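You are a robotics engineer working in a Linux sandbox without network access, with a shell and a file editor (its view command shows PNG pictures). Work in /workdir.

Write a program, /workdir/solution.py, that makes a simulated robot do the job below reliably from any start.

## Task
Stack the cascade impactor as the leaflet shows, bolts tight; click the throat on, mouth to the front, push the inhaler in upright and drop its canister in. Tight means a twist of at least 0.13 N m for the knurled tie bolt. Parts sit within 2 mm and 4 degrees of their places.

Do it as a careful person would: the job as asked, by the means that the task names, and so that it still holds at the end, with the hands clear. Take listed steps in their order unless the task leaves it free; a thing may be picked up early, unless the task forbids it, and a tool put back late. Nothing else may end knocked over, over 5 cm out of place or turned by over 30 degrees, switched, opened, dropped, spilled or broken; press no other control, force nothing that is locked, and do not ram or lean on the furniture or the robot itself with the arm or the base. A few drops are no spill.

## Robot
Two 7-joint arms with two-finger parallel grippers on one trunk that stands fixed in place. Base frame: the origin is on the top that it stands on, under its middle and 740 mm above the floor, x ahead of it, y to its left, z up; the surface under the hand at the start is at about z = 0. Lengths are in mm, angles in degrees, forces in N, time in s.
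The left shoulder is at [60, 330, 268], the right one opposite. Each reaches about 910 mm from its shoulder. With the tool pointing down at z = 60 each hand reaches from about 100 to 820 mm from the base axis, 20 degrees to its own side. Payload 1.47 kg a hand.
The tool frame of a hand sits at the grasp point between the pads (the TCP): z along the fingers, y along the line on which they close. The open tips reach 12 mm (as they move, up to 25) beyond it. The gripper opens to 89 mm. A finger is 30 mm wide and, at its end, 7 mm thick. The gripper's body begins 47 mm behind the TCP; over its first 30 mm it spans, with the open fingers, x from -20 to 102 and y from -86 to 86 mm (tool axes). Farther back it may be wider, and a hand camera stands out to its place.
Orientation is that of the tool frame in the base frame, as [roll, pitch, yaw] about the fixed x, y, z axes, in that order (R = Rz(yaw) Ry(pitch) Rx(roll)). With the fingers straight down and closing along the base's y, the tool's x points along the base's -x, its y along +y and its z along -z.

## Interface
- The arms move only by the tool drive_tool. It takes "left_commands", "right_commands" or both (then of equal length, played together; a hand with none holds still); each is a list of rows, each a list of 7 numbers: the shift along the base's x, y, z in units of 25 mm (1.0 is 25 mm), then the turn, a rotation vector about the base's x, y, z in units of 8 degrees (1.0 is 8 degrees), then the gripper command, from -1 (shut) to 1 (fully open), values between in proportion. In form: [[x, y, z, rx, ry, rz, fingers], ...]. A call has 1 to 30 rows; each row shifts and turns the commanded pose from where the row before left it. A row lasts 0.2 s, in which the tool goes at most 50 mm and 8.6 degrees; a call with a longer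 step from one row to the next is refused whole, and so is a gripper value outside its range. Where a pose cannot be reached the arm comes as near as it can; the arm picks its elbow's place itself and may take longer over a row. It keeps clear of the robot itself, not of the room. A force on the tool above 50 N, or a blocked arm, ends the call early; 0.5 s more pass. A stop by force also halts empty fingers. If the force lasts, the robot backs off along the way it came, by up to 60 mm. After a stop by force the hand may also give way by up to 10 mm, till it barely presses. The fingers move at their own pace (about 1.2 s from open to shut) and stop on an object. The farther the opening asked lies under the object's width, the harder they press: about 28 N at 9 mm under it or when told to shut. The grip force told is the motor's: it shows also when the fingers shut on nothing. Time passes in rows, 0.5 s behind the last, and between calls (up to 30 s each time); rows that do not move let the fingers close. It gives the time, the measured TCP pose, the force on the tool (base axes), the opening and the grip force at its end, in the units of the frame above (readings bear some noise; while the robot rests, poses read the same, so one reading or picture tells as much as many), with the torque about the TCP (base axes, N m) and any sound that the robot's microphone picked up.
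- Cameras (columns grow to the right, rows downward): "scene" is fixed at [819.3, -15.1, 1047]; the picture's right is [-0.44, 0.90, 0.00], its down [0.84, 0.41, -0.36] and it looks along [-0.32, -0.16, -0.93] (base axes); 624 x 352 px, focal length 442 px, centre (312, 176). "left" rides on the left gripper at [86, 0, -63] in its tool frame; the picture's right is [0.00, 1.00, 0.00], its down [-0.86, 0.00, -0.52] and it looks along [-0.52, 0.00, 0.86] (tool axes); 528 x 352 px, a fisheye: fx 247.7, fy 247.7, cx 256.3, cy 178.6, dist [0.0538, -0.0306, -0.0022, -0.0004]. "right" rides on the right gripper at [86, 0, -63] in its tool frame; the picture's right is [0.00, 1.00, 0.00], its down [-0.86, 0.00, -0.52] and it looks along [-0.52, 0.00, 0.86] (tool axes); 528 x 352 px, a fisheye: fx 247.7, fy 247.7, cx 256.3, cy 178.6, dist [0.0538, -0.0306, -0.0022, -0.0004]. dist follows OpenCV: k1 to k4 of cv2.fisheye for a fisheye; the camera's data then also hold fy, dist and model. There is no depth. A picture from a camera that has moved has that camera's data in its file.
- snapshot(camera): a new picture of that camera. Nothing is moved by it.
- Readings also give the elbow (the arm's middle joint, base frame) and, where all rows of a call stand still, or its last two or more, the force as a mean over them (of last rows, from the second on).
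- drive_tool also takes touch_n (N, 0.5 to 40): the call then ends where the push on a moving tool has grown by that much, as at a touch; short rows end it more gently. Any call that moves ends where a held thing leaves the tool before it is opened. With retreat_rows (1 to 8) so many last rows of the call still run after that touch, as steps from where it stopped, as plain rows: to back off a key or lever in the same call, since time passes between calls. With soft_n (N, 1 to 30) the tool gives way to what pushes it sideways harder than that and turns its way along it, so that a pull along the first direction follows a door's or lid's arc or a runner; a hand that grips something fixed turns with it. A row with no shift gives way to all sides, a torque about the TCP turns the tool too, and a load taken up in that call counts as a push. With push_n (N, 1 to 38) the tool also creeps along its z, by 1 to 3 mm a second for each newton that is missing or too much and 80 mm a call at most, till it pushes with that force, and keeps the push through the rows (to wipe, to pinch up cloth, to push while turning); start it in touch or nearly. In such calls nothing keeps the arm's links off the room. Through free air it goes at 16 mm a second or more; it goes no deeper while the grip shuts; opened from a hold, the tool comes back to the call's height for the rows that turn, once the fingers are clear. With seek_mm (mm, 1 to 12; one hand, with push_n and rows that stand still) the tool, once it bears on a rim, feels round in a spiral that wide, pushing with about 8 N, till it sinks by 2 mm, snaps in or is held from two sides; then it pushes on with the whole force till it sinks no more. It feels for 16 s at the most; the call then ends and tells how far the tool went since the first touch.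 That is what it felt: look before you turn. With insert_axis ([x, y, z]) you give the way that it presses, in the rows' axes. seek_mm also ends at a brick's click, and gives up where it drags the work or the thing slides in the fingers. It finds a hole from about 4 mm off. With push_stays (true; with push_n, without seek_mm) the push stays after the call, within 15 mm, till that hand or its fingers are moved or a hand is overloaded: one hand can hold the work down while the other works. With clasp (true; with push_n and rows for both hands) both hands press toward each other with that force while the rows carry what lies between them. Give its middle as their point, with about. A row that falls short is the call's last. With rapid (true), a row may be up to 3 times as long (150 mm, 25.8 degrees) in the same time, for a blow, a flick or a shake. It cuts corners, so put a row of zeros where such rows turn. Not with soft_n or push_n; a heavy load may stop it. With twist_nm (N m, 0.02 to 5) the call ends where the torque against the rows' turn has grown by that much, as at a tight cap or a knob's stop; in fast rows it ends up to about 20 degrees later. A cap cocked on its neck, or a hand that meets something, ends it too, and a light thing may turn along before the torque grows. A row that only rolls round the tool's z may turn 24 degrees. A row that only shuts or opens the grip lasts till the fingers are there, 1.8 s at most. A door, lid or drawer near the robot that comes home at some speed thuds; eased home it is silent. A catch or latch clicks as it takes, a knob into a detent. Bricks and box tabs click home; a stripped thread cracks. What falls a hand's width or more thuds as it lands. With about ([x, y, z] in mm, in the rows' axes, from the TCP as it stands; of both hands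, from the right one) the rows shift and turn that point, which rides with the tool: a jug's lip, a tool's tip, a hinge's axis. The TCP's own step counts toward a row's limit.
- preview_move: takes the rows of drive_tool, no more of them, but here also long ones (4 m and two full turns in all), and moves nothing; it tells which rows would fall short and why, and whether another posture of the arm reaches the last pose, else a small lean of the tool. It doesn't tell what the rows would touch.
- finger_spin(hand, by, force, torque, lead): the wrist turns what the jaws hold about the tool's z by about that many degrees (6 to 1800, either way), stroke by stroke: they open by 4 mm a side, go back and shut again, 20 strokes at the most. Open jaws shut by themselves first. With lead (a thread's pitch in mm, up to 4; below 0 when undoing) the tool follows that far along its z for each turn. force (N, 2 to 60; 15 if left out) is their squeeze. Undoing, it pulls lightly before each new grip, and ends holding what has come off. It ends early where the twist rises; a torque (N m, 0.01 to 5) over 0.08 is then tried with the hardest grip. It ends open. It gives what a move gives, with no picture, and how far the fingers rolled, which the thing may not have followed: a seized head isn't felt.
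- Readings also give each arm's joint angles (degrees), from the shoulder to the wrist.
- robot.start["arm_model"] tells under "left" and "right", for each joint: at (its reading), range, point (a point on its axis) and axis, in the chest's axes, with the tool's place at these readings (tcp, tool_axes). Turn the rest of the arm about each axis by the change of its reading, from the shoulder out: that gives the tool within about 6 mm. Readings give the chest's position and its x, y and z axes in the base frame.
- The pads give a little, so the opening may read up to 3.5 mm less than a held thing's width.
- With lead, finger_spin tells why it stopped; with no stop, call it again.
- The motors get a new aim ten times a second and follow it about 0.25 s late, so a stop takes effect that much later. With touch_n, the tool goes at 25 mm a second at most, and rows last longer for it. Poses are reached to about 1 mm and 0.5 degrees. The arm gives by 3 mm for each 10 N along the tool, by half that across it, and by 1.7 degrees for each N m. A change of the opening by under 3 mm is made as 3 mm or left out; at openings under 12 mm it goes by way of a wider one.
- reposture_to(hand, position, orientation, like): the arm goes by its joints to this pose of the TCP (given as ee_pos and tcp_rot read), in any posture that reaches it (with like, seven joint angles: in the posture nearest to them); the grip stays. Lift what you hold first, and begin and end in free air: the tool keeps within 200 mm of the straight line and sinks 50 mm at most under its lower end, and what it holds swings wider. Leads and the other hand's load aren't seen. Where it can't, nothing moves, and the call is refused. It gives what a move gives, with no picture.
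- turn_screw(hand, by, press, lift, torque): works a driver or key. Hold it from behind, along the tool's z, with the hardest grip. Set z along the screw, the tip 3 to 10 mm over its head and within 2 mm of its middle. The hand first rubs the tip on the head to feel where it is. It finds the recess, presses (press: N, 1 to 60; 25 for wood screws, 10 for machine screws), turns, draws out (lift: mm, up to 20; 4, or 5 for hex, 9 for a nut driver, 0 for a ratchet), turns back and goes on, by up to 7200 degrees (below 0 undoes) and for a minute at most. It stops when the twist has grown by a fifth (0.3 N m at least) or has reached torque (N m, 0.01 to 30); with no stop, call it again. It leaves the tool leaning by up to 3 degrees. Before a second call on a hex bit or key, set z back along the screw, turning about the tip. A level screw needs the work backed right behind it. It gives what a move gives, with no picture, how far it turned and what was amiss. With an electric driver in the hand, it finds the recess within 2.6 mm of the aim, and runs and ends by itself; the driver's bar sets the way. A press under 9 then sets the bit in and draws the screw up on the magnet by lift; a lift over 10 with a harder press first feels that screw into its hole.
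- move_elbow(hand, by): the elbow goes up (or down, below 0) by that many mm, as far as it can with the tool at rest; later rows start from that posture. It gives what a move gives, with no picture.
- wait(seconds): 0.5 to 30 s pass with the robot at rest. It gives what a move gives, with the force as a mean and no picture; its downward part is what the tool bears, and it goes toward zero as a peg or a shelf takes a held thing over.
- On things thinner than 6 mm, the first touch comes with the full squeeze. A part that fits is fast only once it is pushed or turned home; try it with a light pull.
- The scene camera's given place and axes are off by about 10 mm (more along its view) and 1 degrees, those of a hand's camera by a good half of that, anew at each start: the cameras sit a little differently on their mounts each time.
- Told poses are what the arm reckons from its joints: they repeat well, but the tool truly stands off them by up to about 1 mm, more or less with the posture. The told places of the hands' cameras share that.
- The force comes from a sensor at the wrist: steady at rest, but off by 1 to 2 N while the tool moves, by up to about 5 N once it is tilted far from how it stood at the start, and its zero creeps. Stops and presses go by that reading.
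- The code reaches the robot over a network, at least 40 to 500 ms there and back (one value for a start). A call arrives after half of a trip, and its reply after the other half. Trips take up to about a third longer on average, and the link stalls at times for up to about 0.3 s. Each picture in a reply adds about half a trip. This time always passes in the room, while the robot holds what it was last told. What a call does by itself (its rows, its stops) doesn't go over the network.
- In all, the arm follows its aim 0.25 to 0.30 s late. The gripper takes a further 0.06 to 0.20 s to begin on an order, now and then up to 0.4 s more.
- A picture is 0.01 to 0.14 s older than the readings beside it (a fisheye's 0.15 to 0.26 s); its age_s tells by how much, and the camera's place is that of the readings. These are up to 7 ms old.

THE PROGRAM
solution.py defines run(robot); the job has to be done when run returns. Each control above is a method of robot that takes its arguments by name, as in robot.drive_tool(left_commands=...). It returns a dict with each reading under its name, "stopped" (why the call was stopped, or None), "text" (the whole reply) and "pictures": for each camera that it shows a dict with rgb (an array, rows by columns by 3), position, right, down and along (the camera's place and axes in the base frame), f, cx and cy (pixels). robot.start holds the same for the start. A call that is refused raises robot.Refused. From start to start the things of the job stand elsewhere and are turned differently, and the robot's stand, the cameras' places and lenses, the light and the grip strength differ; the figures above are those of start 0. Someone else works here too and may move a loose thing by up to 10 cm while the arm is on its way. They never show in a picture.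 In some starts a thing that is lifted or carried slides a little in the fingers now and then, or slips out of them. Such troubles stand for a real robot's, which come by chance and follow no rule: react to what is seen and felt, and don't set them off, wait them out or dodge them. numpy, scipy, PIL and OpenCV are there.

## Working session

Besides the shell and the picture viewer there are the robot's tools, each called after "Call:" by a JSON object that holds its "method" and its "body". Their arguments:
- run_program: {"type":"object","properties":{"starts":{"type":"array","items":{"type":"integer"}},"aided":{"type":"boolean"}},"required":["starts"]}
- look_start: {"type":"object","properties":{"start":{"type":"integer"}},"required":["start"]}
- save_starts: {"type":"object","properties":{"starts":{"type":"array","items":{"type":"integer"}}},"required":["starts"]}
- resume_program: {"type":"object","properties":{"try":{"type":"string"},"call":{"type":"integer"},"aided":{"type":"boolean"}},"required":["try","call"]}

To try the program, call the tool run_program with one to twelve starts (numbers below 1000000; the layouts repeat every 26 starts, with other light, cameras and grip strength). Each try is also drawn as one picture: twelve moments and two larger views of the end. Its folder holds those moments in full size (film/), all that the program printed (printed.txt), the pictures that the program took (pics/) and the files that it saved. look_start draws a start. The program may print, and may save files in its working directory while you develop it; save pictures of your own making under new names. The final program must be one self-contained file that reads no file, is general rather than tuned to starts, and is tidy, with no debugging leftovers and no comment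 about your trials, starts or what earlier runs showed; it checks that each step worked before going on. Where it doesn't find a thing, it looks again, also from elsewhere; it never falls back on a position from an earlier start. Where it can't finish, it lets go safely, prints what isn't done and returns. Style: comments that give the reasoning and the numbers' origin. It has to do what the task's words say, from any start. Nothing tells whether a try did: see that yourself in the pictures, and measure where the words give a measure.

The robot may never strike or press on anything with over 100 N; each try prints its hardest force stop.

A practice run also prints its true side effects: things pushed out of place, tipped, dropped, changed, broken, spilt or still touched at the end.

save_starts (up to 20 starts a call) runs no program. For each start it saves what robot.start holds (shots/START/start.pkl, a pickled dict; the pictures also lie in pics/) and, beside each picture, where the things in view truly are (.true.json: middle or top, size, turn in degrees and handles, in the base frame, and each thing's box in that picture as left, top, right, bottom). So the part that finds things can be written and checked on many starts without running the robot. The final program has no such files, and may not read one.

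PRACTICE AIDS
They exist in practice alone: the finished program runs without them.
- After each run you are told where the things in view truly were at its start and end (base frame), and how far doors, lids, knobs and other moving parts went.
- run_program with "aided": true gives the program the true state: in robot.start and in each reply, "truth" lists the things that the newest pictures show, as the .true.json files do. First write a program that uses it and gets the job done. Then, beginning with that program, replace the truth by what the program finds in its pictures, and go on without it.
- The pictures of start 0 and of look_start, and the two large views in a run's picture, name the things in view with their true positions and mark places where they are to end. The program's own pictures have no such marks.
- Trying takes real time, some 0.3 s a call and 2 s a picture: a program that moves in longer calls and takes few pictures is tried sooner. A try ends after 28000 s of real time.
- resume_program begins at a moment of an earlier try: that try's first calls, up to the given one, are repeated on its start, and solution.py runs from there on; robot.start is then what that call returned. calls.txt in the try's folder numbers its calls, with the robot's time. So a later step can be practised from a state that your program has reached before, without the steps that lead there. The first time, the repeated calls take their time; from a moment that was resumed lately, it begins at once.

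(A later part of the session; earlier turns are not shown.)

```bash
cd /workdir; cat src/e_arm.py src/f_parts.py
```

```text
# ---------------------------------------------------------------------------
# An arm
# ---------------------------------------------------------------------------

def camera_pose(picture):
    axes = np.transpose([picture[key] for key in ("right", "down", "along")])
    return Pose(picture["position"], Rotation.from_matrix(axes).as_matrix())


class Arm:
    """The readings, the camera and the moves of one arm."""

    def __init__(self, robot, side):
        self.robot, self.side = robot, side
        self.read(robot.start)
        self.camera = self.tool.inverse @ camera_pose(robot.start["pictures"][side])
        self.sign = 1 if side == "left" else -1
        self.shoulder = np.array(robot.start["chest position"]) + [60, 330 * self.sign, 0]
        self.asked = FULL_OPENING
        self.mount = np.zeros(6)
        self.grey = None  # the boards' colour as this camera gives it
        self.held = None  # the part in the fingers
        self.grip = None  # its pose in the tool's frame

    def reading(self, name):
        return np.array(self.reply[f"{self.side}_{name}"], float)

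    def read(self, reply):
        self.reply = reply
        axes = Rotation.from_euler("xyz", self.reading("tcp_rot"), degrees=True).as_matrix()
        self.tool = Pose(self.reading("ee_pos"), axes)

    @property
    def opening(self):
        return float(self.reading("opening"))

    @property
    def heard(self):
        """Whether a catch took during the last call."""
        return any(sound in str(self.reply.get("heard")) for sound in ("snap", "click"))

    def twist(self):
        """The torque about the upright, at rest."""
        self.stand(3)
        return self.reading("ft_torque")[2]

    def outward_yaw(self, place):
        """The yaw with the camera on the far side; the wrist rolls as far either way from it."""
        return bearing(place - self.shoulder) + 180

    def roll(self, pose):
        return wrap(pose.yaw - self.outward_yaw(pose.place))

    def roll_now(self):
        """Like roll, but beyond half a turn too: the last joint tells which way it has gone."""
        joint = self.sign * self.reading("joint angles")[6]
        return joint + wrap(self.roll(self.tool) - joint)

    def spare_reach(self, pose):
        """The wrist's joint lies 247 mm behind the TCP and 76 mm aside, and the elbow is straight
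        when it is 649 mm from the shoulder (from the arm's model)."""
        way = pose.point([0, 0, -246.8]) - self.shoulder
        along = way @ pose.axes[:, 2]
        return 649 - math.hypot(along, math.sqrt(way @ way - along ** 2) - 76)

    def look(self):
        picture = self.robot.snapshot(camera=self.side)["pictures"][self.side]
        self.tool = camera_pose(picture) @ self.camera.inverse  # it has settled since the last move
        view = View(picture, self.mount)
        view.mask_gripper(self.tool, self.opening)
        view.tool = self.tool  #DEV
        return view

    def drive(self, steps, **options):
        """Plays rows of a shift and a turn each. Returns why they were stopped, if they were."""
        fingers = 2 * self.asked / FULL_OPENING - 1
        rows = [[*map(float, step / [25, 25, 25, 8, 8, 8]), fingers] for step in np.array(steps)]
        for first in range(0, len(rows), 30):
            commands = {f"{self.side}_commands": rows[first:first + 30]}
            self.read(self.robot.drive_tool(**commands, **options))
            if self.reply["stopped"]:
                break
        if self.reply["stopped"] or self.reply.get("heard"): trace("   stop", str(self.reply["stopped"]).replace("the force on the tool changed by as much as was asked; the commanded pose now lies on the row's line, as far along as the tool got", "touch"), self.reply.get("heard"), self.opening)  #DEV
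        if self.held:
            self.held.put(self.tool @ self.grip)
            if self.opening < self.held.kind.width - 4:
                self.held = None
                raise Lost
        return self.reply["stopped"]

    def stand(self, rows=1, **options):
        return self.drive(np.zeros((rows, 6)), **options)

    def set_opening(self, opening):
        self.asked = opening
        self.stand()

    def shift(self, way, pace=30.0, **options):
        count = max(1, math.ceil(length(way) / pace))
        return self.drive([[*np.divide(way, count), 0, 0, 0]] * count, **options)

    def move(self, goal, pace=40.0, **options):
        """Goes along a straight line, pace mm a row, rolling the way that the wrist has room."""
        tool = self.tool
        start_yaw = self.outward_yaw(tool.place) + self.roll_now()
        swing = self.outward_yaw(goal.place) + self.roll(goal) - start_yaw
        upright = turn(-start_yaw * UP) @ tool.axes
        tilt = turn_between(upright, turn(-goal.yaw * UP) @ goal.axes)
        way = goal.place - tool.place
        count = max(1, math.ceil(max(length(way) / pace, math.hypot(swing, length(tilt)) / 8.2)))
        axes = [turn((start_yaw + share * swing) * UP) @ turn(share * tilt) @ upright
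                for share in np.linspace(0, 1, count + 1)]
        return self.drive([[*way / count, *turn_between(*pair)] for pair in zip(axes, axes[1:])],
                          **options)

    def go(self, goal, within=4.0, pace=40.0):
        """Moves through free air, and makes sure of having arrived."""
        for _ in range(3):
            stopped = self.move(goal, pace)
            if stopped:
                raise Trouble(f"the {self.side} arm was stopped: {stopped}")
            miss = length(goal.place - self.tool.place)
            askew = length(turn_between(self.tool.axes, goal.axes))
            if miss < within and askew < max(within, 0.6):
                return
        if miss > within + 1.5 or askew > within + 1.5:
            raise Trouble(f"the {self.side} arm does not reach {goal.place.round()}")

    def let_go(self, room):
        self.held = None
        self.set_opening(min(self.opening + room, FULL_OPENING))

    def park(self):
        """Out of the other arm's way, and above the leaflet."""
        place = at_height(self.shoulder + [370, 100 * self.sign, 0], 330)
        if length(place - self.tool.place) > 20:
            roll = np.clip(self.roll_now(), -110, 110)
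            self.travel(Pose(place, attitude(self.outward_yaw(place) + roll)), 290)

    def rise(self, z, pace=30.0):
        if self.tool.place[2] < z - 2:
            self.shift((z - self.tool.place[2]) * UP, pace)

    def travel(self, goal, z):
        """Up to a height, across, and down to the goal."""
        self.rise(z)
        self.go(Pose(at_height(goal.place, max(z, goal.place[2])), goal.axes))
        self.lift_elbow()
        if goal.place[2] < z - 2:
            self.go(goal)

    def lift_elbow(self):
        """Left to itself the elbow drifts aside and down, till the forearm meets the leaflet.
        The fifth joint reads about 0 while the elbow is on top."""
        if abs(self.reading("joint angles")[4]) > 20:
            before = self.reading("joint angles")  #DEV
            self.read(self.robot.move_elbow(hand=self.side, by=200))
            trace("   elbow", self.side, before.round(), self.reading("joint angles").round(), self.reply["stopped"])  #DEV


# ---------------------------------------------------------------------------
# The parts
# ---------------------------------------------------------------------------

ANY_WAY = tuple(range(0, 360, 15))


class Kind(NamedTuple):
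    name: str
    shape: Shape
    colours: tuple           # pairs of a patch and the names that its colour may have
    width: float             # the opening that is read with it in the fingers
    tips: float              # how far over its foot the fingertips hold it
    period: int = 0          # it looks the same after this turn; 0 if it is round
    twists: tuple = ANY_WAY  # the tool's yaws against its own in which it can be held
    ahead: float = 0.0       # how far in front of its axis it is held


def stage_kind(colour):
    return Kind(f"{colour} stage", STAGE, ((ring(25.2, 18) + ring(27, 14), {colour}),), 53.5, 4)


DARK = {"black", "grey"}
STAGE_KINDS = [stage_kind(c) for c in ("purple", "blue", "green", "yellow", "orange", "red")]
FILTER_KIND = Kind("filter", FILTER, ((ring(10, 11.2), {"pale"}), (ring(18, 4), {"black"})), 36, 6)
CUP_KIND = Kind("cup", CUP, ((ring(10, 12), {"pale"}),), 36, 6)
CONE_KIND = Kind("cone", CONE, ((ring(13, 36.4), {"pale"}),), 54, 4, 180, (90, 270))
BOLT_KIND = Kind("bolt", SLEEVED_BOLT, ((ring(6, 120.2), DARK),), 21.8, 107.5)
THROAT_KIND = Kind("throat", THROAT, ((rectangle(22, 31, 10, 49.8), {"red", "orange"}),),
                   30, 25, 360, (0, 180))
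# Held with the camera over its mouthpiece, and a little forward so that the fingers stay off
# the throat.
INHALER_KIND = Kind("inhaler", INHALER, ((ring(14.4, 40) + ring(14.4, 50), {"teal", "blue"}),),
                    28.3, 8, 360, (0,), 3)
CANISTER_KIND = Kind("canister", CANISTER, ((ring(6, 54.3), {"pale"}),), 22.7, 42)


class Part(Thing):
    def __init__(self, kind):
        super().__init__(kind.shape, np.zeros(3))
        self.kind = kind
        self.found = False
        self.finder = None  # the arm that found it
        self.origin = None  # the pose from which it was taken

    @property
    def freedoms(self):
        return SLIDE_AND_TURN if self.kind.period else SLIDE

    def grasp(self, twist, lean):
        """The tool's pose in the part's frame. A leaning finger's corner dips, so it holds higher."""
        axes = attitude(twist, lean)
        tips = [self.kind.ahead * (1 + abs(lean) / 8), 0,
                self.kind.tips + 15 * abs(math.sin(math.radians(lean)))]
        return Pose(tips - tip_reach(self.kind.width) * axes[:, 2], axes)


class Seat:
    """Where a part belongs: a place in the frame of its host, with a way out from it. The part
    is lined up by a picture `far` mm out, and goes on by touch from `near` mm out."""

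    def __init__(self, host, place, far, near, way=UP, yaws=ANY_WAY, sag=None):
        self.host, self.far, self.near = host, far, near
        self.place, self.way = np.array(place, float), np.array(way, float)
        self.yaws = yaws  # those of the tool, against the host's, from which the seat is in sight
        self.sag = sag    # how the part moves once it is let go
        self.spin = 0.0   # the part's yaw against the host's

    def pose(self, out=0.0):
        """The part's pose that many mm before it is home."""
        return self.host @ Pose(self.place + out * self.way, turn(self.spin * UP))

    def hover(self):
        return self.pose(self.far)

    def rest(self):
        return self.pose() @ self.sag if self.sag else self.pose()

    @property
    def inward(self):
        return -self.host.axes @ self.way

    def short_of(self, part):
        """How many mm the part still has to go."""
        return float((self.host.own(part.place) - self.place) @ self.way)
```

```bash
cd /workdir; cat src/g_bench.py
```

```text
# ---------------------------------------------------------------------------
# The bench: what lies where
# ---------------------------------------------------------------------------

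class Bench:
    def __init__(self, robot):
        self.robot = robot
        self.arms = [Arm(robot, "left"), Arm(robot, "right")]
        self.stages = [Part(kind) for kind in STAGE_KINDS]
        self.cups = [Part(CUP_KIND) for _ in range(5)]
        self.bolts = [Part(BOLT_KIND) for _ in range(2)]
        self.filter, self.cone, self.throat, self.inhaler, self.canister = map(
            Part, (FILTER_KIND, CONE_KIND, THROAT_KIND, INHALER_KIND, CANISTER_KIND))
        # In the order of the search: a small outline also fits inside a larger part.
        self.loose = [*self.stages, self.cone, self.throat, self.inhaler, *self.bolts,
                      self.canister, self.filter, *self.cups]
        self.boards = []
        self.stack = None    # the base with what is stacked on it
        self.fittings = []   # the parts that sit on the stack off its axis, or turned
        self.sleeves = []    # those that are empty
        self.trunk = Thing(TRUNK, np.zeros(3))

    def things(self, without=None):
        standing = [self.stack, *self.fittings, *self.sleeves]
        return [thing for thing in standing + [part for part in self.loose if part.found]
                if thing is not without]

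    def floor_at(self, place):
        on_board = any(np.abs(board.own(place)[:2]).max() < 126 for board in self.boards)
        return BOARD_TOP if on_board else 0.0

    def clear_height(self, start, end, without=None):
        """How high the fingers and their load go to pass over everything on the way: the hand
        reaches 110 mm to its sides, and the widest thing 65 mm."""
        way = np.linspace(start, end, 20)
        tops = [thing.place[2] + thing.shape.top for thing in self.things(without)
                if min(apart(point, thing.place) for point in way) < 140]
        return max(tops + [60]) + 15

    def use(self, arm):
        for other in self.arms:
            if other is not arm:
                other.park()
        return arm

    def nearest_arm(self, place):
        return min(self.arms, key=lambda arm: apart(arm.shoulder, place))

    def look_around(self, arm, middle, z, rolls):
        """Pictures of a place from several sides, the tool leaning where it must to get there."""
        self.use(arm)
        if not arm.held:
            arm.asked = FULL_OPENING
        views = []
        for roll in sorted(rolls, reverse=bool(arm.roll_now() > 0)):
            yaw = arm.outward_yaw(middle) + roll
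            pose = Pose(at_height(middle - 0.08 * z * heading(yaw), z), attitude(yaw))
            while arm.spare_reach(pose) < 40:
                pose = pose.shifted(10 * heading(arm.outward_yaw(pose.place)))
            arm.travel(pose, z if views else max(z, 240))
            views.append(arm.look())
        return views

    def survey(self):
        """Finds the boards and the base from afar; then each hand looks over one board and the
        base, which also tells how its camera truly sits; then the parts are found."""
        self.find_plates()
        self.boards.sort(key=lambda board: -board.place[1])
        areas = []
        for arm, board in zip(self.arms, self.boards):
            views = self.look_around(arm, board.place, 265, (-110, 0, 110))
            close = self.look_around(arm, self.stack.place, 125, (-70, 70))
            self.calibrate(arm, views + close, board)
            areas.append(Area(self, arm, views, board.place, 180, [BOARD_TOP]))
        for part in self.loose:
            if not self.locate(part, areas):
                self.search(part)

    def find_plates(self):
        views, middle = [View(self.robot.start["pictures"]["scene"])], np.array([400, -50, 0])
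        for _ in range(3):
            plates, scores = [], []
            for shape in (BOARD, BOARD, BASE):
                plate, score = find_plate(views, shape, middle, 450, plates)
                plates, scores = plates + [plate], scores + [score]
            trace("plates", np.array(scores))  #DEV
            if min(scores) > 0.45:
                *self.boards, self.stack = plates
                return
            for arm in self.arms:  # an arm may be in the way
                arm.park()
            views = [View(self.robot.snapshot(camera="scene")["pictures"]["scene"])]
        raise Trouble("the boards and the base were not found")

    def calibrate(self, arm, views, board):
        """Corrects the camera's mount till the board and the base stand at one place each in all
        the views. Edges can be mistaken at first, so the best of several beginnings is kept."""
        rough = [find_plate(views, BOARD, board.place, 60)[0],
                 find_plate(views, BASE, self.stack.place, 130)[0]]
        results = []
        for offset in np.vstack([np.zeros(3), 6 * np.eye(3), -6 * np.eye(3)]):
            arm.mount[:] = [*offset, 0, 0, 0]
            plates = [Thing(plate.shape, plate.place, plate.yaw) for plate in rough]
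            fit(views, [(plate, SLIDE_AND_TURN) for plate in plates], (24, 18, 13, 9, 6, 4, 2, 1.5),
                mount=arm.mount)
            results.append((sum(agreement(views, plate) for plate in plates) / 2,
                            arm.mount.copy(), plates))
        score, arm.mount[:], plates = max(results, key=lambda result: result[0])
        trace("calibrated", arm.side, arm.mount, np.array([r[0] for r in results]), plates[1].place, plates[1].yaw)  #DEV
        if score < 0.5:
            raise Trouble(f"the {arm.side} camera's pictures do not fit the board and the base")
        board.put(plates[0])
        self.stack.put(plates[1])
        surface = board.point(lattice(((-115, 115), (-115, 115), (BOARD_TOP, BOARD_TOP)), 20))
        arm.grey = np.median(np.vstack([view.colours(surface) for view in views]), axis=0)

    def has_colours(self, arm, views, thing, kind):
        for patch, names in kind.colours:
            colours = colours_on(views, thing, patch)
            if len(colours) < 5 or colour_name(np.percentile(colours, 20, 0) / arm.grey) not in names:
                return False
        return True

    def locate(self, part, areas):
        """Takes the likeliest sighting that has the part's colours and is not another thing."""
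        others = self.things(without=part)
        seen = [(score, thing, area) for area in areas for thing, score in area.sightings(part.kind)]
        for score, thing, area in sorted(seen, key=lambda sighting: -sighting[0]):
            if all(apart(thing.place, other.place) > 28 for other in others) and self.has_colours(
                    area.arm, area.views, thing, part.kind):
                part.put(thing)
                part.found, part.finder = True, area.arm
                trace("located", part.kind.name, part.place, part.yaw, score, agreement(area.views, thing))  #DEV
                return True
        return False

    def search(self, part):
        """Looks for a part: round its last place, then over the boards and round the base."""
        part.found = False
        places = [part.place] if part.place.any() else []
        places += [thing.place for thing in (*self.boards, self.stack)]
        for z, rolls in ((250, (-75, 0, 75)), (300, (-125, -40, 40, 125))):
            for place in places:
                trace("search", part.kind.name, place)  #DEV
                arm = self.nearest_arm(place)
                views = self.look_around(arm, place, z, rolls)
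                if self.locate(part, [Area(self, arm, views, place, 190, [BOARD_TOP, 0.0])]):
                    return
        raise Trouble(f"the {part.kind.name} was not found")


class Area:
    """Some views of a stretch of the table, and the upright things that they seem to show."""

    def __init__(self, bench, arm, views, middle, radius, floors):
        self.bench, self.arm, self.views = bench, arm, views
        self.middle, self.radius, self.floors = middle, radius, floors
        self.seen = {}

    def sightings(self, kind):
        if kind.shape not in self.seen:
            self.seen[kind.shape] = [sighting for floor in self.floors
                                     for sighting in self.standing_on(floor, kind)]
        return self.seen[kind.shape]

    def standing_on(self, floor, kind):
        for thing, score in sightings(self.views, kind.shape, kind.period, self.middle,
                                      self.radius, floor, 12):
            if score > 0.5 and self.bench.floor_at(thing.place) == floor:
                fit(self.views, [(thing, SLIDE_AND_TURN if kind.period else SLIDE)], (3, 2, 1.5))
                if agreement(self.views, thing) > 0.5:
                    yield thing, score
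```

```bash
cd /workdir; cat src/h_handling.py
```

```text
# ---------------------------------------------------------------------------
# Taking a part and bringing it to its seat
# ---------------------------------------------------------------------------

class Handling(Bench):
    def awkwardness(self, arm, tool, part, highest):
        """What it costs to have the tool there, and on its way at `highest`: crowding by other
        things, a nearly straight arm, and a wrist near the end of its roll (175 degrees)."""
        spare = min(arm.spare_reach(tool), arm.spare_reach(highest))
        roll = abs(arm.roll(tool))
        if spare < 14 or roll > 165:
            return math.inf
        points = tool.point(underside(part.kind.width + 12))
        near = [thing for thing in self.things(without=part) + [self.trunk]
                if apart(thing.place, tool.place) < 220]
        gaps = np.concatenate([[8]] + [thing.shape.gaps(thing.own(points)) for thing in near])
        crowding = np.sum(np.maximum(8 - gaps, 0) ** 2)
        return crowding + (max(35 - spare, 0) / 10) ** 2 + (roll / 110) ** 4

    def plan(self, part, seat):
        """Chooses the arm, the grasp and the part's spin in its seat, as upright as may be."""
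        seat.spin = 0
        home, hover = seat.pose(), seat.hover()
        height = max(self.clear_height(part.place, hover.place, part), hover.place[2])
        lifted, arriving = (Pose(at_height(p.place, height), p.axes) for p in (part, hover))
        best = (math.inf,)
        for lean, arm in itertools.product((0, 6, -6, 12, -12, 18, -18, 24, -24), self.arms):
            toll = (lean / 6) ** 2 + (0 if arm is part.finder else 6)
            costs_there = {}  # by the tool's yaw against the seat's host
            for twist in part.kind.twists if toll < best[0] else ():
                grasp = part.grasp(twist, lean)
                cost = toll + self.awkwardness(arm, part @ grasp, part, lifted @ grasp)
                for spin in range(0, 360, part.kind.period or 15) if cost < best[0] else ():
                    yaw = (twist + spin) % 360
                    if yaw in seat.yaws and yaw not in costs_there:
                        spun = Pose(np.zeros(3), turn(spin * UP)) @ grasp
                        costs_there[yaw] = self.awkwardness(arm, home @ spun, part, arriving @ spun)
                    if cost + costs_there.get(yaw, math.inf) < best[0]:
                        best = (cost + costs_there[yaw], arm, grasp, spin)
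                        info = np.array([lean, twist, cost, costs_there[yaw]])  #DEV
        if best[0] > 400:
            raise Trouble(f"neither hand can take the {part.kind.name} to its place")
        _, arm, grasp, seat.spin = best
        trace("plan", part.kind.name, arm.side, info, seat.spin, height)  #DEV
        return arm, grasp

    def see(self, view, part, freedoms):
        """Refines a part's pose by a picture. Returns whether the picture bears it out."""
        screens, before = self.things(without=part), Pose(part.place, part.axes)
        fit([view], [(part, freedoms)], (6, 4, 2, 1.5), screens)
        trace("   see", part.kind.name, before.own(part.place), wrap(part.yaw - before.yaw), agreement([view], part, screens))  #DEV
        if agreement([view], part, screens) > 0.5:
            return True
        part.put(before)
        return False

    def take(self, part, seat):
        """Grips the part; looks for it anew where it is not, or no longer, at its place."""
        for _ in range(6):
            if not part.found:
                self.search(part)
            arm, grasp = self.plan(part, seat)
            self.use(arm).asked = part.kind.width + 14
            over = part.shape.top - part.kind.tips  # this far up, the fingers are clear of it
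            hover = (part @ grasp).shifted(max(over + 25, 75 - part.place[2] - part.kind.tips) * UP)
            arm.travel(hover, self.clear_height(arm.tool.place, part.place) + 25)
            part.found = self.see(arm.look(), part, part.freedoms)
            if not part.found:
                continue
            arm.go((part @ grasp).shifted((over + 12) * UP))
            if self.see(arm.look(), part, part.freedoms) and self.grip(arm, part, grasp, over):
                return arm
            arm.rise(hover.place[2], pace=15)
        raise Trouble(f"the {part.kind.name} could not be gripped")

    def grip(self, arm, part, grasp, over):
        """Comes down round the part, shuts the fingers and measures how it lies in them."""
        arm.go((part @ grasp).shifted((over + 6) * UP), within=0.8)
        if arm.move(part @ grasp, pace=5, touch_n=6):
            return False
        arm.set_opening(0)
        trace("   gripped", arm.opening, float(arm.reading("grip_force")), arm.tool.place - (part @ grasp).place)  #DEV
        part.axes = turn((arm.tool @ grasp.inverse).yaw * UP)  # the pads have squared it up
        if abs(arm.opening - part.kind.width) > 2 or not self.see(arm.look(), part, SLIDE):
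            arm.set_opening(part.kind.width + 14)
            return False
        arm.held, arm.grip = part, arm.tool.inverse @ part
        part.origin = Pose(part.place, part.axes)
        if part.shape is SLEEVED_BOLT:  # it is drawn out of its sleeve, slowly
            self.sleeves.append(Thing(SLEEVE, part.place))
            part.shape = BOLT
            arm.shift((SLEEVE.top + 8) * UP, pace=10)
        return True

    def carry(self, arm, goal):
        """Takes the part that is held over all that stands in the way, to a pose."""
        part = arm.held
        height = self.clear_height(part.place, goal.place, part)
        arm.travel(goal @ arm.grip.inverse, height + arm.tool.place[2] - part.place[2])

    def release(self, arm):
        part = arm.held
        arm.let_go(10)
        arm.shift((part.shape.top - part.kind.tips + 25) * UP, pace=15)

    def put_back(self, arm):
        """Sets the part down by touch where it was taken from, and lets go."""
        part = arm.held
        drop = 12 + (SLEEVE.top if part.shape is BOLT else 12 if part is self.throat else 0)
        self.carry(arm, part.origin.shifted(drop * UP))
        arm.shift(-(drop + 10) * UP, pace=2, touch_n=4)
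        self.release(arm)
        part.put(part.origin)

    def see_stack(self, views, rough=None):
        """Refines the pose of the stack, if the pictures bear it out; the fittings go along."""
        stack = Thing(self.stack.shape, (rough or self.stack).place, (rough or self.stack).yaw)
        screens = self.fittings + [arm.held for arm in self.arms if arm.held]
        fit(views, [(stack, SLIDE_AND_TURN)], (6, 4, 2, 1.5), screens)
        trace("   stack", stack.place[:2], stack.yaw, agreement(views, stack, screens))  #DEV
        if agreement(views, stack, screens) < 0.5:
            return False
        for fitting in self.fittings:
            fitting.put(stack @ self.stack.inverse @ fitting)
        self.stack.put(stack)
        return True

    def find_stack(self, arm):
        """Looks for the stack from several sides; it stands loose and may have been moved."""
        top = max(thing.place[2] + thing.shape.top for thing in (self.stack, *self.fittings))
        hanging = length(arm.grip.place) if arm.held else 25
        for rolls in ((-70, 0, 70), (-120, -40, 40, 120)):
            trace("search stack")  #DEV
            views = self.look_around(arm, self.stack.place, max(top + hanging + 20, 180), rolls)
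            rough, _ = find_plate(views, BASE, self.stack.place, 130)
            if self.see_stack(views) or self.see_stack(views, rough):
                return
        raise Trouble("the stack was not found")

    def see_load(self, arm, view):
        """Measures how the part lies in the fingers now. Returns whether it has slid in them."""
        part, tool = arm.held, arm.tool
        before = tool @ arm.grip
        part.put(before)
        slid = not self.see(view, part, SLIDE) or length(part.place - before.place) > 1.8
        if slid:  # which way it went shows only in its size, so the best of several fits is kept
            guesses = [Thing(part.shape, before.place + tool.axes @ way, before.yaw)
                       for way in lattice(((-5, 5), (0, 0), (-5, 5)), 5)]
            for guess in guesses:
                fit([view], [(guess, SHIFT)], (6, 4, 3, 2, 1.5), self.fittings)
            part.put(max(guesses, key=lambda guess: agreement([view], guess, self.fittings)))
            trace("   SLID", (part.place - before.place) @ tool.axes, agreement([view], part, self.fittings))  #DEV
        arm.grip = tool.inverse @ part
        return slid

    def see_host(self, view, seat):
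        """Refines the pose of what has the seat. The throat hides the stack from over its mouth."""
        seen = seat.host in (self.throat, self.inhaler) or self.see_stack([view])
        if seat.host is self.stack:
            return seen
        return self.see(view, seat.host, SLIDE if seat.host is self.inhaler else SLIDE_AND_TURN)

    def line_up(self, arm, seat):
        """Brings the part in line with its seat. One picture shows both, so the errors of the
        camera's place fall out."""
        for _ in range(5):
            view = arm.look()
            if self.see_load(arm, view) and seat.host is self.stack:
                raise Slid  # these seats are so shallow that the height must be known
            if not self.see_host(view, seat):
                self.find_stack(arm)
                self.carry(arm, seat.hover())
            elif length(seat.hover().place - arm.held.place) > 3:
                arm.go(seat.hover() @ arm.grip.inverse, within=1)
            else:
                arm.go(seat.pose(seat.near) @ arm.grip.inverse, within=0.5, pace=10)
                return
        raise Trouble(f"the {arm.held.kind.name} could not be lined up")

    def feel_home(self, arm, seat, force, beyond=3.0):
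        """Moves the part along its way till it touches. Returns how far it then is from home."""
        arm.shift(seat.inward * (seat.short_of(arm.held) + beyond), pace=1.5, touch_n=force)
        trace("   felt", seat.host.own(arm.held.place) - seat.place, arm.reading("force"))  #DEV
        return seat.short_of(arm.held)

    def settle(self, arm, seat, force, rows=6):
        """Presses, giving way sideways, so that the seat's bevel centres the part. Returns how
        far it then is from home."""
        before = arm.tool  #DEV
        arm.stand(rows, push_n=force, soft_n=1, insert_axis=seat.inward.tolist())
        trace("   settled", seat.host.own(arm.held.place) - seat.place, "tool", before.own(arm.tool.place), turn_between(before.axes, arm.tool.axes), arm.reading("force"))  #DEV
        return seat.short_of(arm.held)

    def seat_part(self, arm, seat, insert):
        """A picture doesn't tell well how far along its line of sight a part is. So where the
        part won't go in, it is next taken to lie higher or lower in the fingers."""
        for change in (0, 0, 1.5, -3, 4.5, -6, 3):
            if change and seat.host is self.stack:
                raise Slid
            sight = arm.grip.place - arm.camera.place
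            arm.grip = arm.grip.shifted(change * sight / sight[2])
            self.line_up(arm, seat)
            if insert(arm, seat):
                return
            arm.shift(-seat.inward * (seat.far - seat.short_of(arm.held)), pace=6, soft_n=2)
        raise Trouble(f"the {arm.held.kind.name} does not go home")

    def is_seated(self, arm, part, seat):
        """Whether a picture, if need be from another side, shows the part at rest in its seat."""
        for roll in (0, 35, 35):
            if roll:
                swing = -math.copysign(roll, arm.roll_now())
                arm.go(Pose(arm.tool.place + 10 * UP, turn(swing * UP) @ arm.tool.axes))
            view = arm.look()
            self.see_host(view, seat)
            part.put(seat.rest())
            if self.see(view, part, SLIDE if part is self.inhaler else part.freedoms):
                return seat.host is not self.stack or apart(part.place, seat.rest().place) < 3
        part.found = False
        return False

    def install(self, part, seat, insert):
        """Takes a part to its seat, has `insert` put it in, lets go and checks by a picture."""
        for _ in range(5):
            try:
                arm = self.take(part, seat)
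                try:
                    self.carry(arm, seat.hover())
                    self.seat_part(arm, seat, insert)
                except Slid:
                    print(f"The {part.kind.name} is set down, to be taken anew.")
                    self.put_back(arm)
                    continue
            except Lost:
                print(f"The {part.kind.name} has slipped out of the fingers.")
                part.found = False
                continue
            self.release(arm)
            if self.is_seated(arm, part, seat):
                self.loose.remove(part)
                return
        raise Trouble(f"the {part.kind.name} is not in its place")

    def let_go_safely(self):
        """Puts back what a hand still holds, or else lowers it onto what is under it."""
        for arm in self.arms:
            with contextlib.suppress(Trouble, Lost, self.robot.Refused):
                if arm.held:
                    self.put_back(arm)
            with contextlib.suppress(Trouble, Lost, self.robot.Refused):
                if arm.held:
                    arm.shift(-arm.held.place[2] * UP, pace=5, touch_n=4)
                arm.let_go(8)
                arm.shift(60 * UP, pace=15)
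```

```bash
cd /workdir; cat src/i_job.py; cat dev.py
```

```text
# ---------------------------------------------------------------------------
# The job
# ---------------------------------------------------------------------------

# Heights over the table, found by touch.
CONE_LEVEL = FIRST_LEVEL + 6 * STAGE_RISE
EAR_TOP = CONE_LEVEL + 14
BOLT_REST = 49.0    # a bolt's tip, as it stands on the thread in its post
BOLT_DOWN = 43.0    # and once its head is on the ear; the pitch is 1 mm
THROAT_LEVEL = 147.3

# The cone's neck stands close by a bolt's head: at this height of the TCP and this opening the
# fingers roll round the head and clear the neck by about 2 mm.
SPIN_HEIGHT = 181.3
SPIN_OPENING = 27.5
TIGHT = 0.13  # N m, as the task asks


class Job(Handling):
    def steps(self):
        """The leaflet's steps, in its order."""
        yield "find the parts", self.survey
        for number, stage in enumerate(self.stages):
            level, name = FIRST_LEVEL + number * STAGE_RISE, stage.kind.name
            if number:
                yield f"put a cup under the {name}", lambda: self.stack_up(self.next_cup(), level)
            else:
                yield "put the filter on the base", lambda: self.stack_up(self.filter, level)
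            yield f"stack the {name}", lambda: self.stack_up(stage, level)
        yield "put the cone on", lambda: self.stack_up(self.cone, CONE_LEVEL)
        yield "put the bolts in", self.put_bolts_in
        yield "tighten the bolts", self.tighten_bolts
        yield "click the throat on", self.fit_throat
        yield "push the inhaler in", self.fit_inhaler
        yield "drop the canister in", self.fit_canister
        yield "take the hands away", self.park

    def next_cup(self):
        """The cups are all alike; they are taken from right to left."""
        return min((cup for cup in self.cups if cup in self.loose), key=lambda cup: cup.place[1])

    def stack_up(self, part, level):
        def insert(arm, seat):
            # A part that stays on the seat's rim stands 2.5 to 3 mm high.
            return self.feel_home(arm, seat, 4) < 4.5 and self.settle(arm, seat, 5) < 1.5

        # The lowest parts are lined up from above the posts.
        self.install(part, Seat(self.stack, level * UP, max(22, 60 - level), 8), insert)
        if part is self.cone:  # the plays of the stages add up, so it is kept track of by itself
            part.axes = turn(wrap(part.yaw - self.stack.yaw, 180) * UP) @ self.stack.axes
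            self.fittings.append(part)
        else:
            self.stack.shape += part.shape.moved(z=level)

    def put_bolts_in(self):
        for bolt, side in zip(sorted(self.bolts, key=lambda bolt: -length(bolt.place)), (-1, 1)):
            self.put_bolt_in(bolt, side)

    def put_bolt_in(self, bolt, side):
        def insert(arm, seat):
            # Through the cone's ear first; then toward the post, and the loose cone goes along.
            arm.shift(-18 * UP, pace=2, touch_n=2)
            if seat.short_of(bolt) > ear - 8:
                return False
            over_post = self.stack.point([0, side * POST_Y, BOLT_REST + 12])
            arm.shift(over_post - bolt.place, pace=5, touch_n=5)
            return self.feel_home(arm, seat, 3, beyond=6) < 8 and self.settle(arm, seat, 3) < 4.5

        ear = EAR_TOP - BOLT_REST
        from_outside = [(yaw - 90 * side) % 360 for yaw in range(-45, 46, 15)]
        place = [0, side * POST_Y, BOLT_REST - CONE_LEVEL]
        self.install(bolt, Seat(self.cone, place, ear + 11, ear + 5, yaws=from_outside), insert)
        self.fittings.append(bolt)

    def see_head(self, bolt):
        """Measures where a bolt's head is, and returns the arm, which is then over it. Pictures
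        from opposite sides give its middle free of the camera's errors. The fingers stand on
        either side of it, neither toward the cone's neck."""
        arm = self.use(self.nearest_arm(self.stack.place))
        arm.asked, height = SPIN_OPENING, SPIN_HEIGHT + 25
        for _ in range(3):
            outward, views = arm.outward_yaw(bolt.place), []
            roll = np.clip((self.stack.yaw + 90 - outward) % 180, 25, 155)
            for yaw in (outward + roll - 180, outward + roll):
                arm.travel(Pose(at_height(bolt.place, height), attitude(yaw)), height)
                views.append(arm.look())
            self.see_stack(views)
            heads = [Thing(BOLT_HEAD, at_height(bolt.place, z)) for z in (BOLT_DOWN, BOLT_REST)]
            for head in heads:
                fit(views, [(head, SHIFT)], (6, 4, 3, 2, 1.5))
            head = max(heads, key=lambda head: agreement(views, head))
            trace("   head", self.stack.own(head.place), agreement(views, head), roll)  #DEV
            if agreement(views, head) > 0.5:
                bolt.place = head.place
                return arm
            self.find_stack(arm)
        raise Trouble("a bolt's head was not found")

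    def reach_round(self, arm, bolt):
        """Lowers the open fingers round the head that they stand over."""
        goal = Pose(at_height(bolt.place, SPIN_HEIGHT), attitude(arm.tool.yaw))
        for _ in range(3):
            arm.go(goal.shifted(18 * UP), within=0.6)
            if not arm.move(goal, pace=4, touch_n=4):
                return
        raise Trouble("the fingers do not get round a bolt's head")

    def wind_back(self, arm):
        """Opens, and rolls anticlockwise to where the wrist has room for a stroke."""
        arm.set_opening(SPIN_OPENING)
        angle = 135 - arm.roll_now()
        count = max(1, math.ceil(abs(angle) / 22.5))
        upright = turn_between(arm.tool.axes, attitude(arm.tool.yaw))
        rise = SPIN_HEIGHT - arm.tool.place[2]
        arm.drive([[0, 0, rise, *upright]] + [[0, 0, 0, 0, 0, angle / count]] * count)

    def leave(self, arm):
        arm.set_opening(SPIN_OPENING)
        arm.shift(25 * UP, pace=12)

    def spin(self, arm, angle):
        """Turns the head in strokes. The grip is light, so that the head can sink in it, and the
        hand gives way sideways, so that it doesn't drag the base about."""
        while True:
            stroke = min(angle, arm.roll_now() + 135)
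            count = math.ceil(stroke / 22.5)
            arm.asked = BOLT_KIND.width - 4.8
            rows = [np.zeros(6)] * 2 + [[0, 0, 0, 0, 0, -stroke / count]] * count
            angle -= stroke
            if arm.drive(rows, twist_nm=0.12, soft_n=2) or angle < 20:
                return
            self.wind_back(arm)

    def run_down(self, bolt):
        """Spins a bolt down till its head is just short of the ear. One that went on alone would
        lever the cone up on the other side, and lift the other bolt off its thread."""
        for _ in range(4):
            arm = self.see_head(bolt)
            if bolt.place[2] < BOLT_DOWN + 2:
                return
            # While it stands on the thread, its height is known better than the pictures tell.
            height = BOLT_REST if bolt.place[2] > BOLT_REST - 1.5 else bolt.place[2]
            self.reach_round(arm, bolt)
            self.spin(arm, 360 * (height - BOLT_DOWN - 0.5))
            self.leave(arm)
        raise Trouble("a bolt does not take its thread")

    def tighten(self, bolt, wanted):
        """Turns on with the hardest grip, in small steps, till the head bears that twist. It is
        read at rest, where the sensor is good to 0.02 N m. Returns what the head has borne."""
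        arm = self.see_head(bolt)
        self.reach_round(arm, bolt)
        borne = 0
        for _ in range(4):
            self.wind_back(arm)
            zero, twists = np.mean([arm.twist() for _ in range(3)]), [0]
            arm.asked = 0
            arm.stand(3, soft_n=2)
            while borne < wanted and arm.roll_now() > -125:
                arm.drive([[0, 0, 0, 0, 0, -5]] * 3)
                twists.append(arm.twist() - zero)
                borne = max(borne, min(twists[-2:]))
            trace("   twists", np.array(twists[1:]), arm.reading("force"), float(arm.reading("grip_force")))  #DEV
            # The fingers slip on the head at about 0.2 N m; weak ones may not get that far.
            if borne >= wanted or np.median(twists) > TIGHT:
                break
        self.leave(arm)
        return borne

    def tighten_bolts(self):
        """By turns, so that the cone stays level; the last round shows that both still hold."""
        for bolt in self.bolts:
            self.run_down(bolt)
        for wanted in (0.07, 0.18, 0.18):
            borne = [self.tighten(bolt, wanted) for bolt in self.bolts]
        print("The bolts bear", " and ".join(f"{twist:.2f}" for twist in borne), "N m.")
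        if min(borne) < TIGHT:
            raise Trouble("a bolt does not get tight")

    def fit_throat(self):
        def insert(arm, seat):
            # Its bore narrows 9 mm short of home. The catch takes at about 20 N.
            if self.feel_home(arm, seat, 4) > 14 or self.settle(arm, seat, 5, rows=12) > 6:
                return False
            for force in (10, 18, 23, 28):
                arm.stand(8, push_n=force, soft_n=2, insert_axis=seat.inward.tolist())
                trace("   pushed", force, seat.short_of(arm.held), arm.reading("force"))  #DEV
                if arm.heard:
                    return True
            return False

        self.install(self.throat, Seat(self.cone, (THROAT_LEVEL - CONE_LEVEL) * UP, 26, 20), insert)
        self.fittings.append(self.throat)

    def fit_inhaler(self):
        def insert(arm, seat):
            # It slides in easily; over 4 N at this height would tip the stack.
            return self.settle(arm, seat, 3, rows=25) < 3

        # The play in the throat's mouth lets it sag by 3 degrees.
        sag = Pose([0.2, 0, -0.6], turn([0, 3, 0]))
        seat = Seat(self.throat, [49.8, 0, 23.4], 26, 18, way=[1, 0, 0], sag=sag)
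        self.install(self.inhaler, seat, insert)
        self.fittings.append(self.inhaler)

    def fit_canister(self):
        def insert(arm, seat):
            # It is let go 3 mm over its seat, before the fingers meet the inhaler's rim.
            short = self.feel_home(arm, seat, 3, beyond=-3)
            if 38 < short < 46 and self.settle(arm, seat, 2, rows=3) < 38:
                short = self.feel_home(arm, seat, 3, beyond=-3)
            return short < 15

        self.install(self.canister, Seat(self.inhaler, 15 * UP, 51, 46), insert)
        self.fittings.append(self.canister)

    def park(self):
        for arm in self.arms:
            arm.park()


def run(robot):
    job = Job(robot)
    steps = job.steps()
    for name, step in steps:
        trace("STEP", name)  #DEV
        try:
            step()
        except (Trouble, robot.Refused) as trouble:
            DEV["over"] = True; trace("TROUBLE", _tb.format_exc()); steps = ()  #DEV
            print(f"Stopped: {trouble}.")
            print("Not done:", "; ".join([name] + [later for later, _ in steps]))
            job.let_go_safely()
            return
    print("The impactor is assembled.")


# ---- development harness (not part of the final program) ----
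import pickle as _pickle, os as _os, time as _time, glob as _glob, traceback as _tb
np.set_printoptions(precision=2, suppress=True, linewidth=170)


def trace(*a):
    line = " ".join(("%.2f" % x if isinstance(x, float) else str(x)) for x in a)
    line = "[%d %.0f] " % (REC.n, REC.last["clock"]) + line
    if REC.robot is None:
        print(line)
    else:
        with open("trace.txt", "a") as f:
            f.write(line + "\n")


def _pack(reply):
    r = dict(reply)
    r["pictures"] = {c: {**p, "rgb": cv2.imencode(".png", p["rgb"])[1]} for c, p in (reply.get("pictures") or {}).items()}
    return r


def _unpack(reply):
    r = dict(reply)
    r["pictures"] = {c: {**p, "rgb": cv2.imdecode(p["rgb"], cv2.IMREAD_COLOR)} for c, p in reply["pictures"].items()}
    return r


def load_log(path):
    out = []
    with open(path, "rb") as f:
        while True:
            try:
                out.append(_pickle.load(f))
            except (EOFError, _pickle.UnpicklingError):
                return out


def _append(path, item):
    with open(path, "ab") as f:
        _pickle.dump(item, f)


class EndOfLog(BaseException):
    pass


class Recorder:
    """Logs all calls. With a robot, `played` is only copied; without one it is played from call `n` on."""

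    def __init__(self, robot, played=None, path="log.pkl", n=0):
        self.robot, self.played, self.n, self.path = robot, played or [], n, path
        self.Refused = robot.Refused if robot else ValueError
        self.start = _unpack(self.played[0][2]) if played else robot.start
        self.last = self.start
        for entry in self.played[:n + 1]:
            self.last = {**self.last, **entry[2]}
            if path:
                _append(path, entry)
        if not played:
            _append(path, ("start", {}, _pack(self.start)))

    def __getattr__(self, name):
        def call(**args):
            self.n += 1
            if self.robot is None:
                if self.n >= len(self.played):
                    raise EndOfLog()
                was, old, reply = self.played[self.n]
                if was != name or [k for k in old if "commands" in k] != [k for k in args if "commands" in k]:
                    print("REPLAY DIFFERS at", self.n, was, list(old), name, list(args))
                    raise EndOfLog()
                reply = _unpack(reply)
            else:
                try:
                    reply = getattr(self.robot, name)(**args)
                except self.Refused as e:
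                    trace("REFUSED", name, str(e)[:300])
                    _append(self.path, (name, args, _pack({**self.last, "pictures": {}, "stopped": "refused"})))
                    raise
                _append(self.path, (name, args, _pack(reply)))
            self.last = {**self.last, **reply}
            return reply
        return call


def _P(p):
    return p.place.copy(), p.axes.copy()


def _parts(J):
    return [*J.stages, J.cone, J.throat, J.inhaler, *J.bolts, J.canister, J.filter, *J.cups]


def get_state(J):
    parts = _parts(J)
    return dict(parts=[(_P(p), p.found, p.finder and p.finder.side, p in J.loose) for p in parts],
                fittings=[parts.index(p) for p in J.fittings], boards=[_P(b) for b in J.boards],
                stack=J.stack and _P(J.stack), sleeves=[s.place.copy() for s in J.sleeves],
                arms=[({k: v for k, v in a.reply.items() if k != "pictures"}, _P(a.tool), a.asked, a.mount.copy(), a.grey) for a in J.arms])


def stack_shape(stages_done):
    shape = BASE
    for k in range(stages_done):
        shape += STAGE.moved(z=FIRST_LEVEL + k * STAGE_RISE) + (CUP if k else FILTER).moved(z=FIRST_LEVEL + k * STAGE_RISE)
    return shape


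def set_state(J, st):
    parts = _parts(J)
    for p, (pose, found, finder, loose) in zip(parts, st["parts"]):
        p.put(Pose(*pose)); p.found = found; p.finder = finder and J.arms[finder == "right"]
        if not loose:
            J.loose.remove(p)
            if p in J.bolts:
                p.shape = BOLT
    J.fittings = [parts[i] for i in st["fittings"]]
    J.boards = [Thing(BOARD, b[0], Pose(*b).yaw) for b in st["boards"]]
    done = sum(p not in J.loose for p in J.stages)
    J.stack = Thing(stack_shape(done), st["stack"][0], Pose(*st["stack"]).yaw)
    if sum(p not in J.loose for p in J.cups + [J.filter]) > done:
        J.stack.shape += CUP.moved(z=FIRST_LEVEL + done * STAGE_RISE)
    J.sleeves = [Thing(SLEEVE, s) for s in st["sleeves"]]
    for a, (reply, tool, asked, mount, grey) in zip(J.arms, st["arms"]):
        a.reply, a.tool, a.asked, a.grey = reply, Pose(*tool), asked, grey
        a.mount[:] = mount


_run, _steps, _look, _drive = run, Job.steps, Arm.look, Arm.drive
RESUME = None
DEV = dict(job=None, step=None, pend=[], skip=0, state=None, out=".")


def _flush():
    J = DEV["job"]
    for d, arm in DEV["pend"]:
        parts = _parts(J)
        d.update(parts=[(p.kind.name, _P(p), p in J.loose) for p in parts], held=parts.index(arm.held) if arm.held else None,
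                 stack=J.stack and _P(J.stack), mount=arm.mount.copy())
        if DEV["out"]:
            _append(DEV["out"] + "/looks.pkl", d)
    DEV["pend"].clear()


def _dev_steps(self):
    DEV["job"] = self
    if DEV["state"]:
        set_state(self, DEV["state"])
    for index, (name, step) in enumerate(_steps(self)):
        if index >= DEV["skip"]:
            _flush()
            DEV["step"] = name
            if DEV["out"] and not DEV.get("over"):
                _append(DEV["out"] + "/states.pkl", (REC.n, index, name, get_state(self)))
            yield name, step


def _dev_look(self):
    _flush()
    view = _look(self)
    DEV["pend"].append((dict(n=REC.n, side=self.side, tool=_P(self.tool), opening=self.opening, step=DEV["step"]), self))
    return view


def _dev_drive(self, *a, **k):
    _flush()
    return _drive(self, *a, **k)


Job.steps, Arm.look, Arm.drive = _dev_steps, _dev_look, _dev_drive


def resume_from(folder, n):
    _, DEV["skip"], _, DEV["state"] = [s for s in load_log(folder + "/states.pkl") if s[0] == n][0]


def run(robot):
    global REC
    t = _time.time()
    if RESUME:
        resume_from(*RESUME)
        REC = Recorder(robot, load_log(RESUME[0] + "/log.pkl")[:RESUME[1] + 1], n=RESUME[1])
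    else:
        REC = Recorder(robot)
    try:
        _run(REC)
    finally:
        _flush()
        print("calls", REC.n, "real", round(_time.time() - t), "cpu", round(_time.process_time()))
```

```bash
cd /workdir; ls runs; grep -l "slipped" runs/*/printed.txt; grep -c SLID runs/*/trace.txt | grep -v ":0"; for r in runs/031_start10*; do echo == $r; grep -n -B3 -A2 "left the\|leaves\|slip" $r/trace.txt | cut -c1-220 | head -30; done
```

```text
003_start0
004_start0
005_start0
006_start0
007_start0
008_start0
009_start0
010_start0
011_start0
012_start0
013_start0
014_start0
015_start0
016_start0
017_start0
017_start11
017_start17
017_start6
018_start0
018_start11
018_start17
018_start28
018_start39
018_start50
018_start6
018_start77
019_start0
019_start11
019_start2
019_start6
020_start11
021_start0
021_start11
021_start2
021_start6
022_start0
023_start11
024_start0
024_start11
024_start2
024_start6
025_start0
026_start0
027_start0
028_start0
029_start0
030_start101
030_start102
030_start103
030_start104
031_start101
031_start102
031_start103
031_start105
032_start101
033_start101
runs/031_start102/printed.txt
runs/031_start103/printed.txt
runs/031_start105/printed.txt
runs/025_start0/trace.txt:1
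runs/031_start103/trace.txt:1
== runs/031_start101
== runs/031_start102
104-[162 219]    see cup [-0.63 -0.16  0.  ] 0.00 0.86
105-[165 223]    gripped 35.60 28.20 [0.09 0.2  0.5 ]
106-[166 223]    see cup [-0.09 -0.19  0.  ] 0.00 0.95
107:[167 224]    stop stopped in row 3 (right hand): the held thing left the tool; the commanded pose is now the measured one None 2.80
108-[167 224] search cup [ 601.82 -244.32   93.13]
109-[174 234] located cup [ 600.48 -241.83    8.  ] 0.00 0.97 0.60
--
160-[261 341]    see orange stage [-0.02  0.    0.  ] 0.00 0.73
161-[265 347]    gripped 53.20 26.90 [-0.57  0.21  0.14]
162-[266 347]    see orange stage [-1.13 -0.32  0.  ] 0.00 0.84
163:[268 351]    stop stopped in row 5 (right hand): the held thing left the tool; the commanded pose is now the measured one None 12.00
164-[268 351] search orange stage [ 503.73 -113.57  118.9 ]
165-[275 361] located orange stage [ 354.63 -155.34    0.  ] 0.00 0.58 0.72
== runs/031_start103
68-[102 173]    see blue stage [0.32 0.85 0.  ] 0.00 0.85
69-[107 180]    gripped 53.30 26.80 [ 0.09 -0.83  0.74]
70-[108 180]    see blue stage [-0.26 -0.76  0.  ] 0.00 0.90
71:[110 183]    stop stopped in row 1 (right hand): the held thing left the tool; the commanded pose is now the measured one None 0.00
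72-[110 183] search blue stage [ 539.37 -423.02   74.91]
73-[117 195] located blue stage [ 544.41 -414.22    8.  ] 0.00 0.89 0.97
== runs/031_start105
157-[246 383]    see cup [-0.42 -0.62  0.  ] 0.00 0.86
158-[250 389]    gripped 35.30 28.10 [-0.4   0.32  0.9 ]
159-[251 389]    see cup [0.19 0.23 0.  ] 0.00 0.97
160:[252 392]    stop stopped in row 5 (left hand): the held thing left the tool; the commanded pose is now the measured one None 0.00
161-[252 392] search cup [623.01 112.23 128.39]
162-[259 403] search cup [531.51 148.9    0.  ]
```

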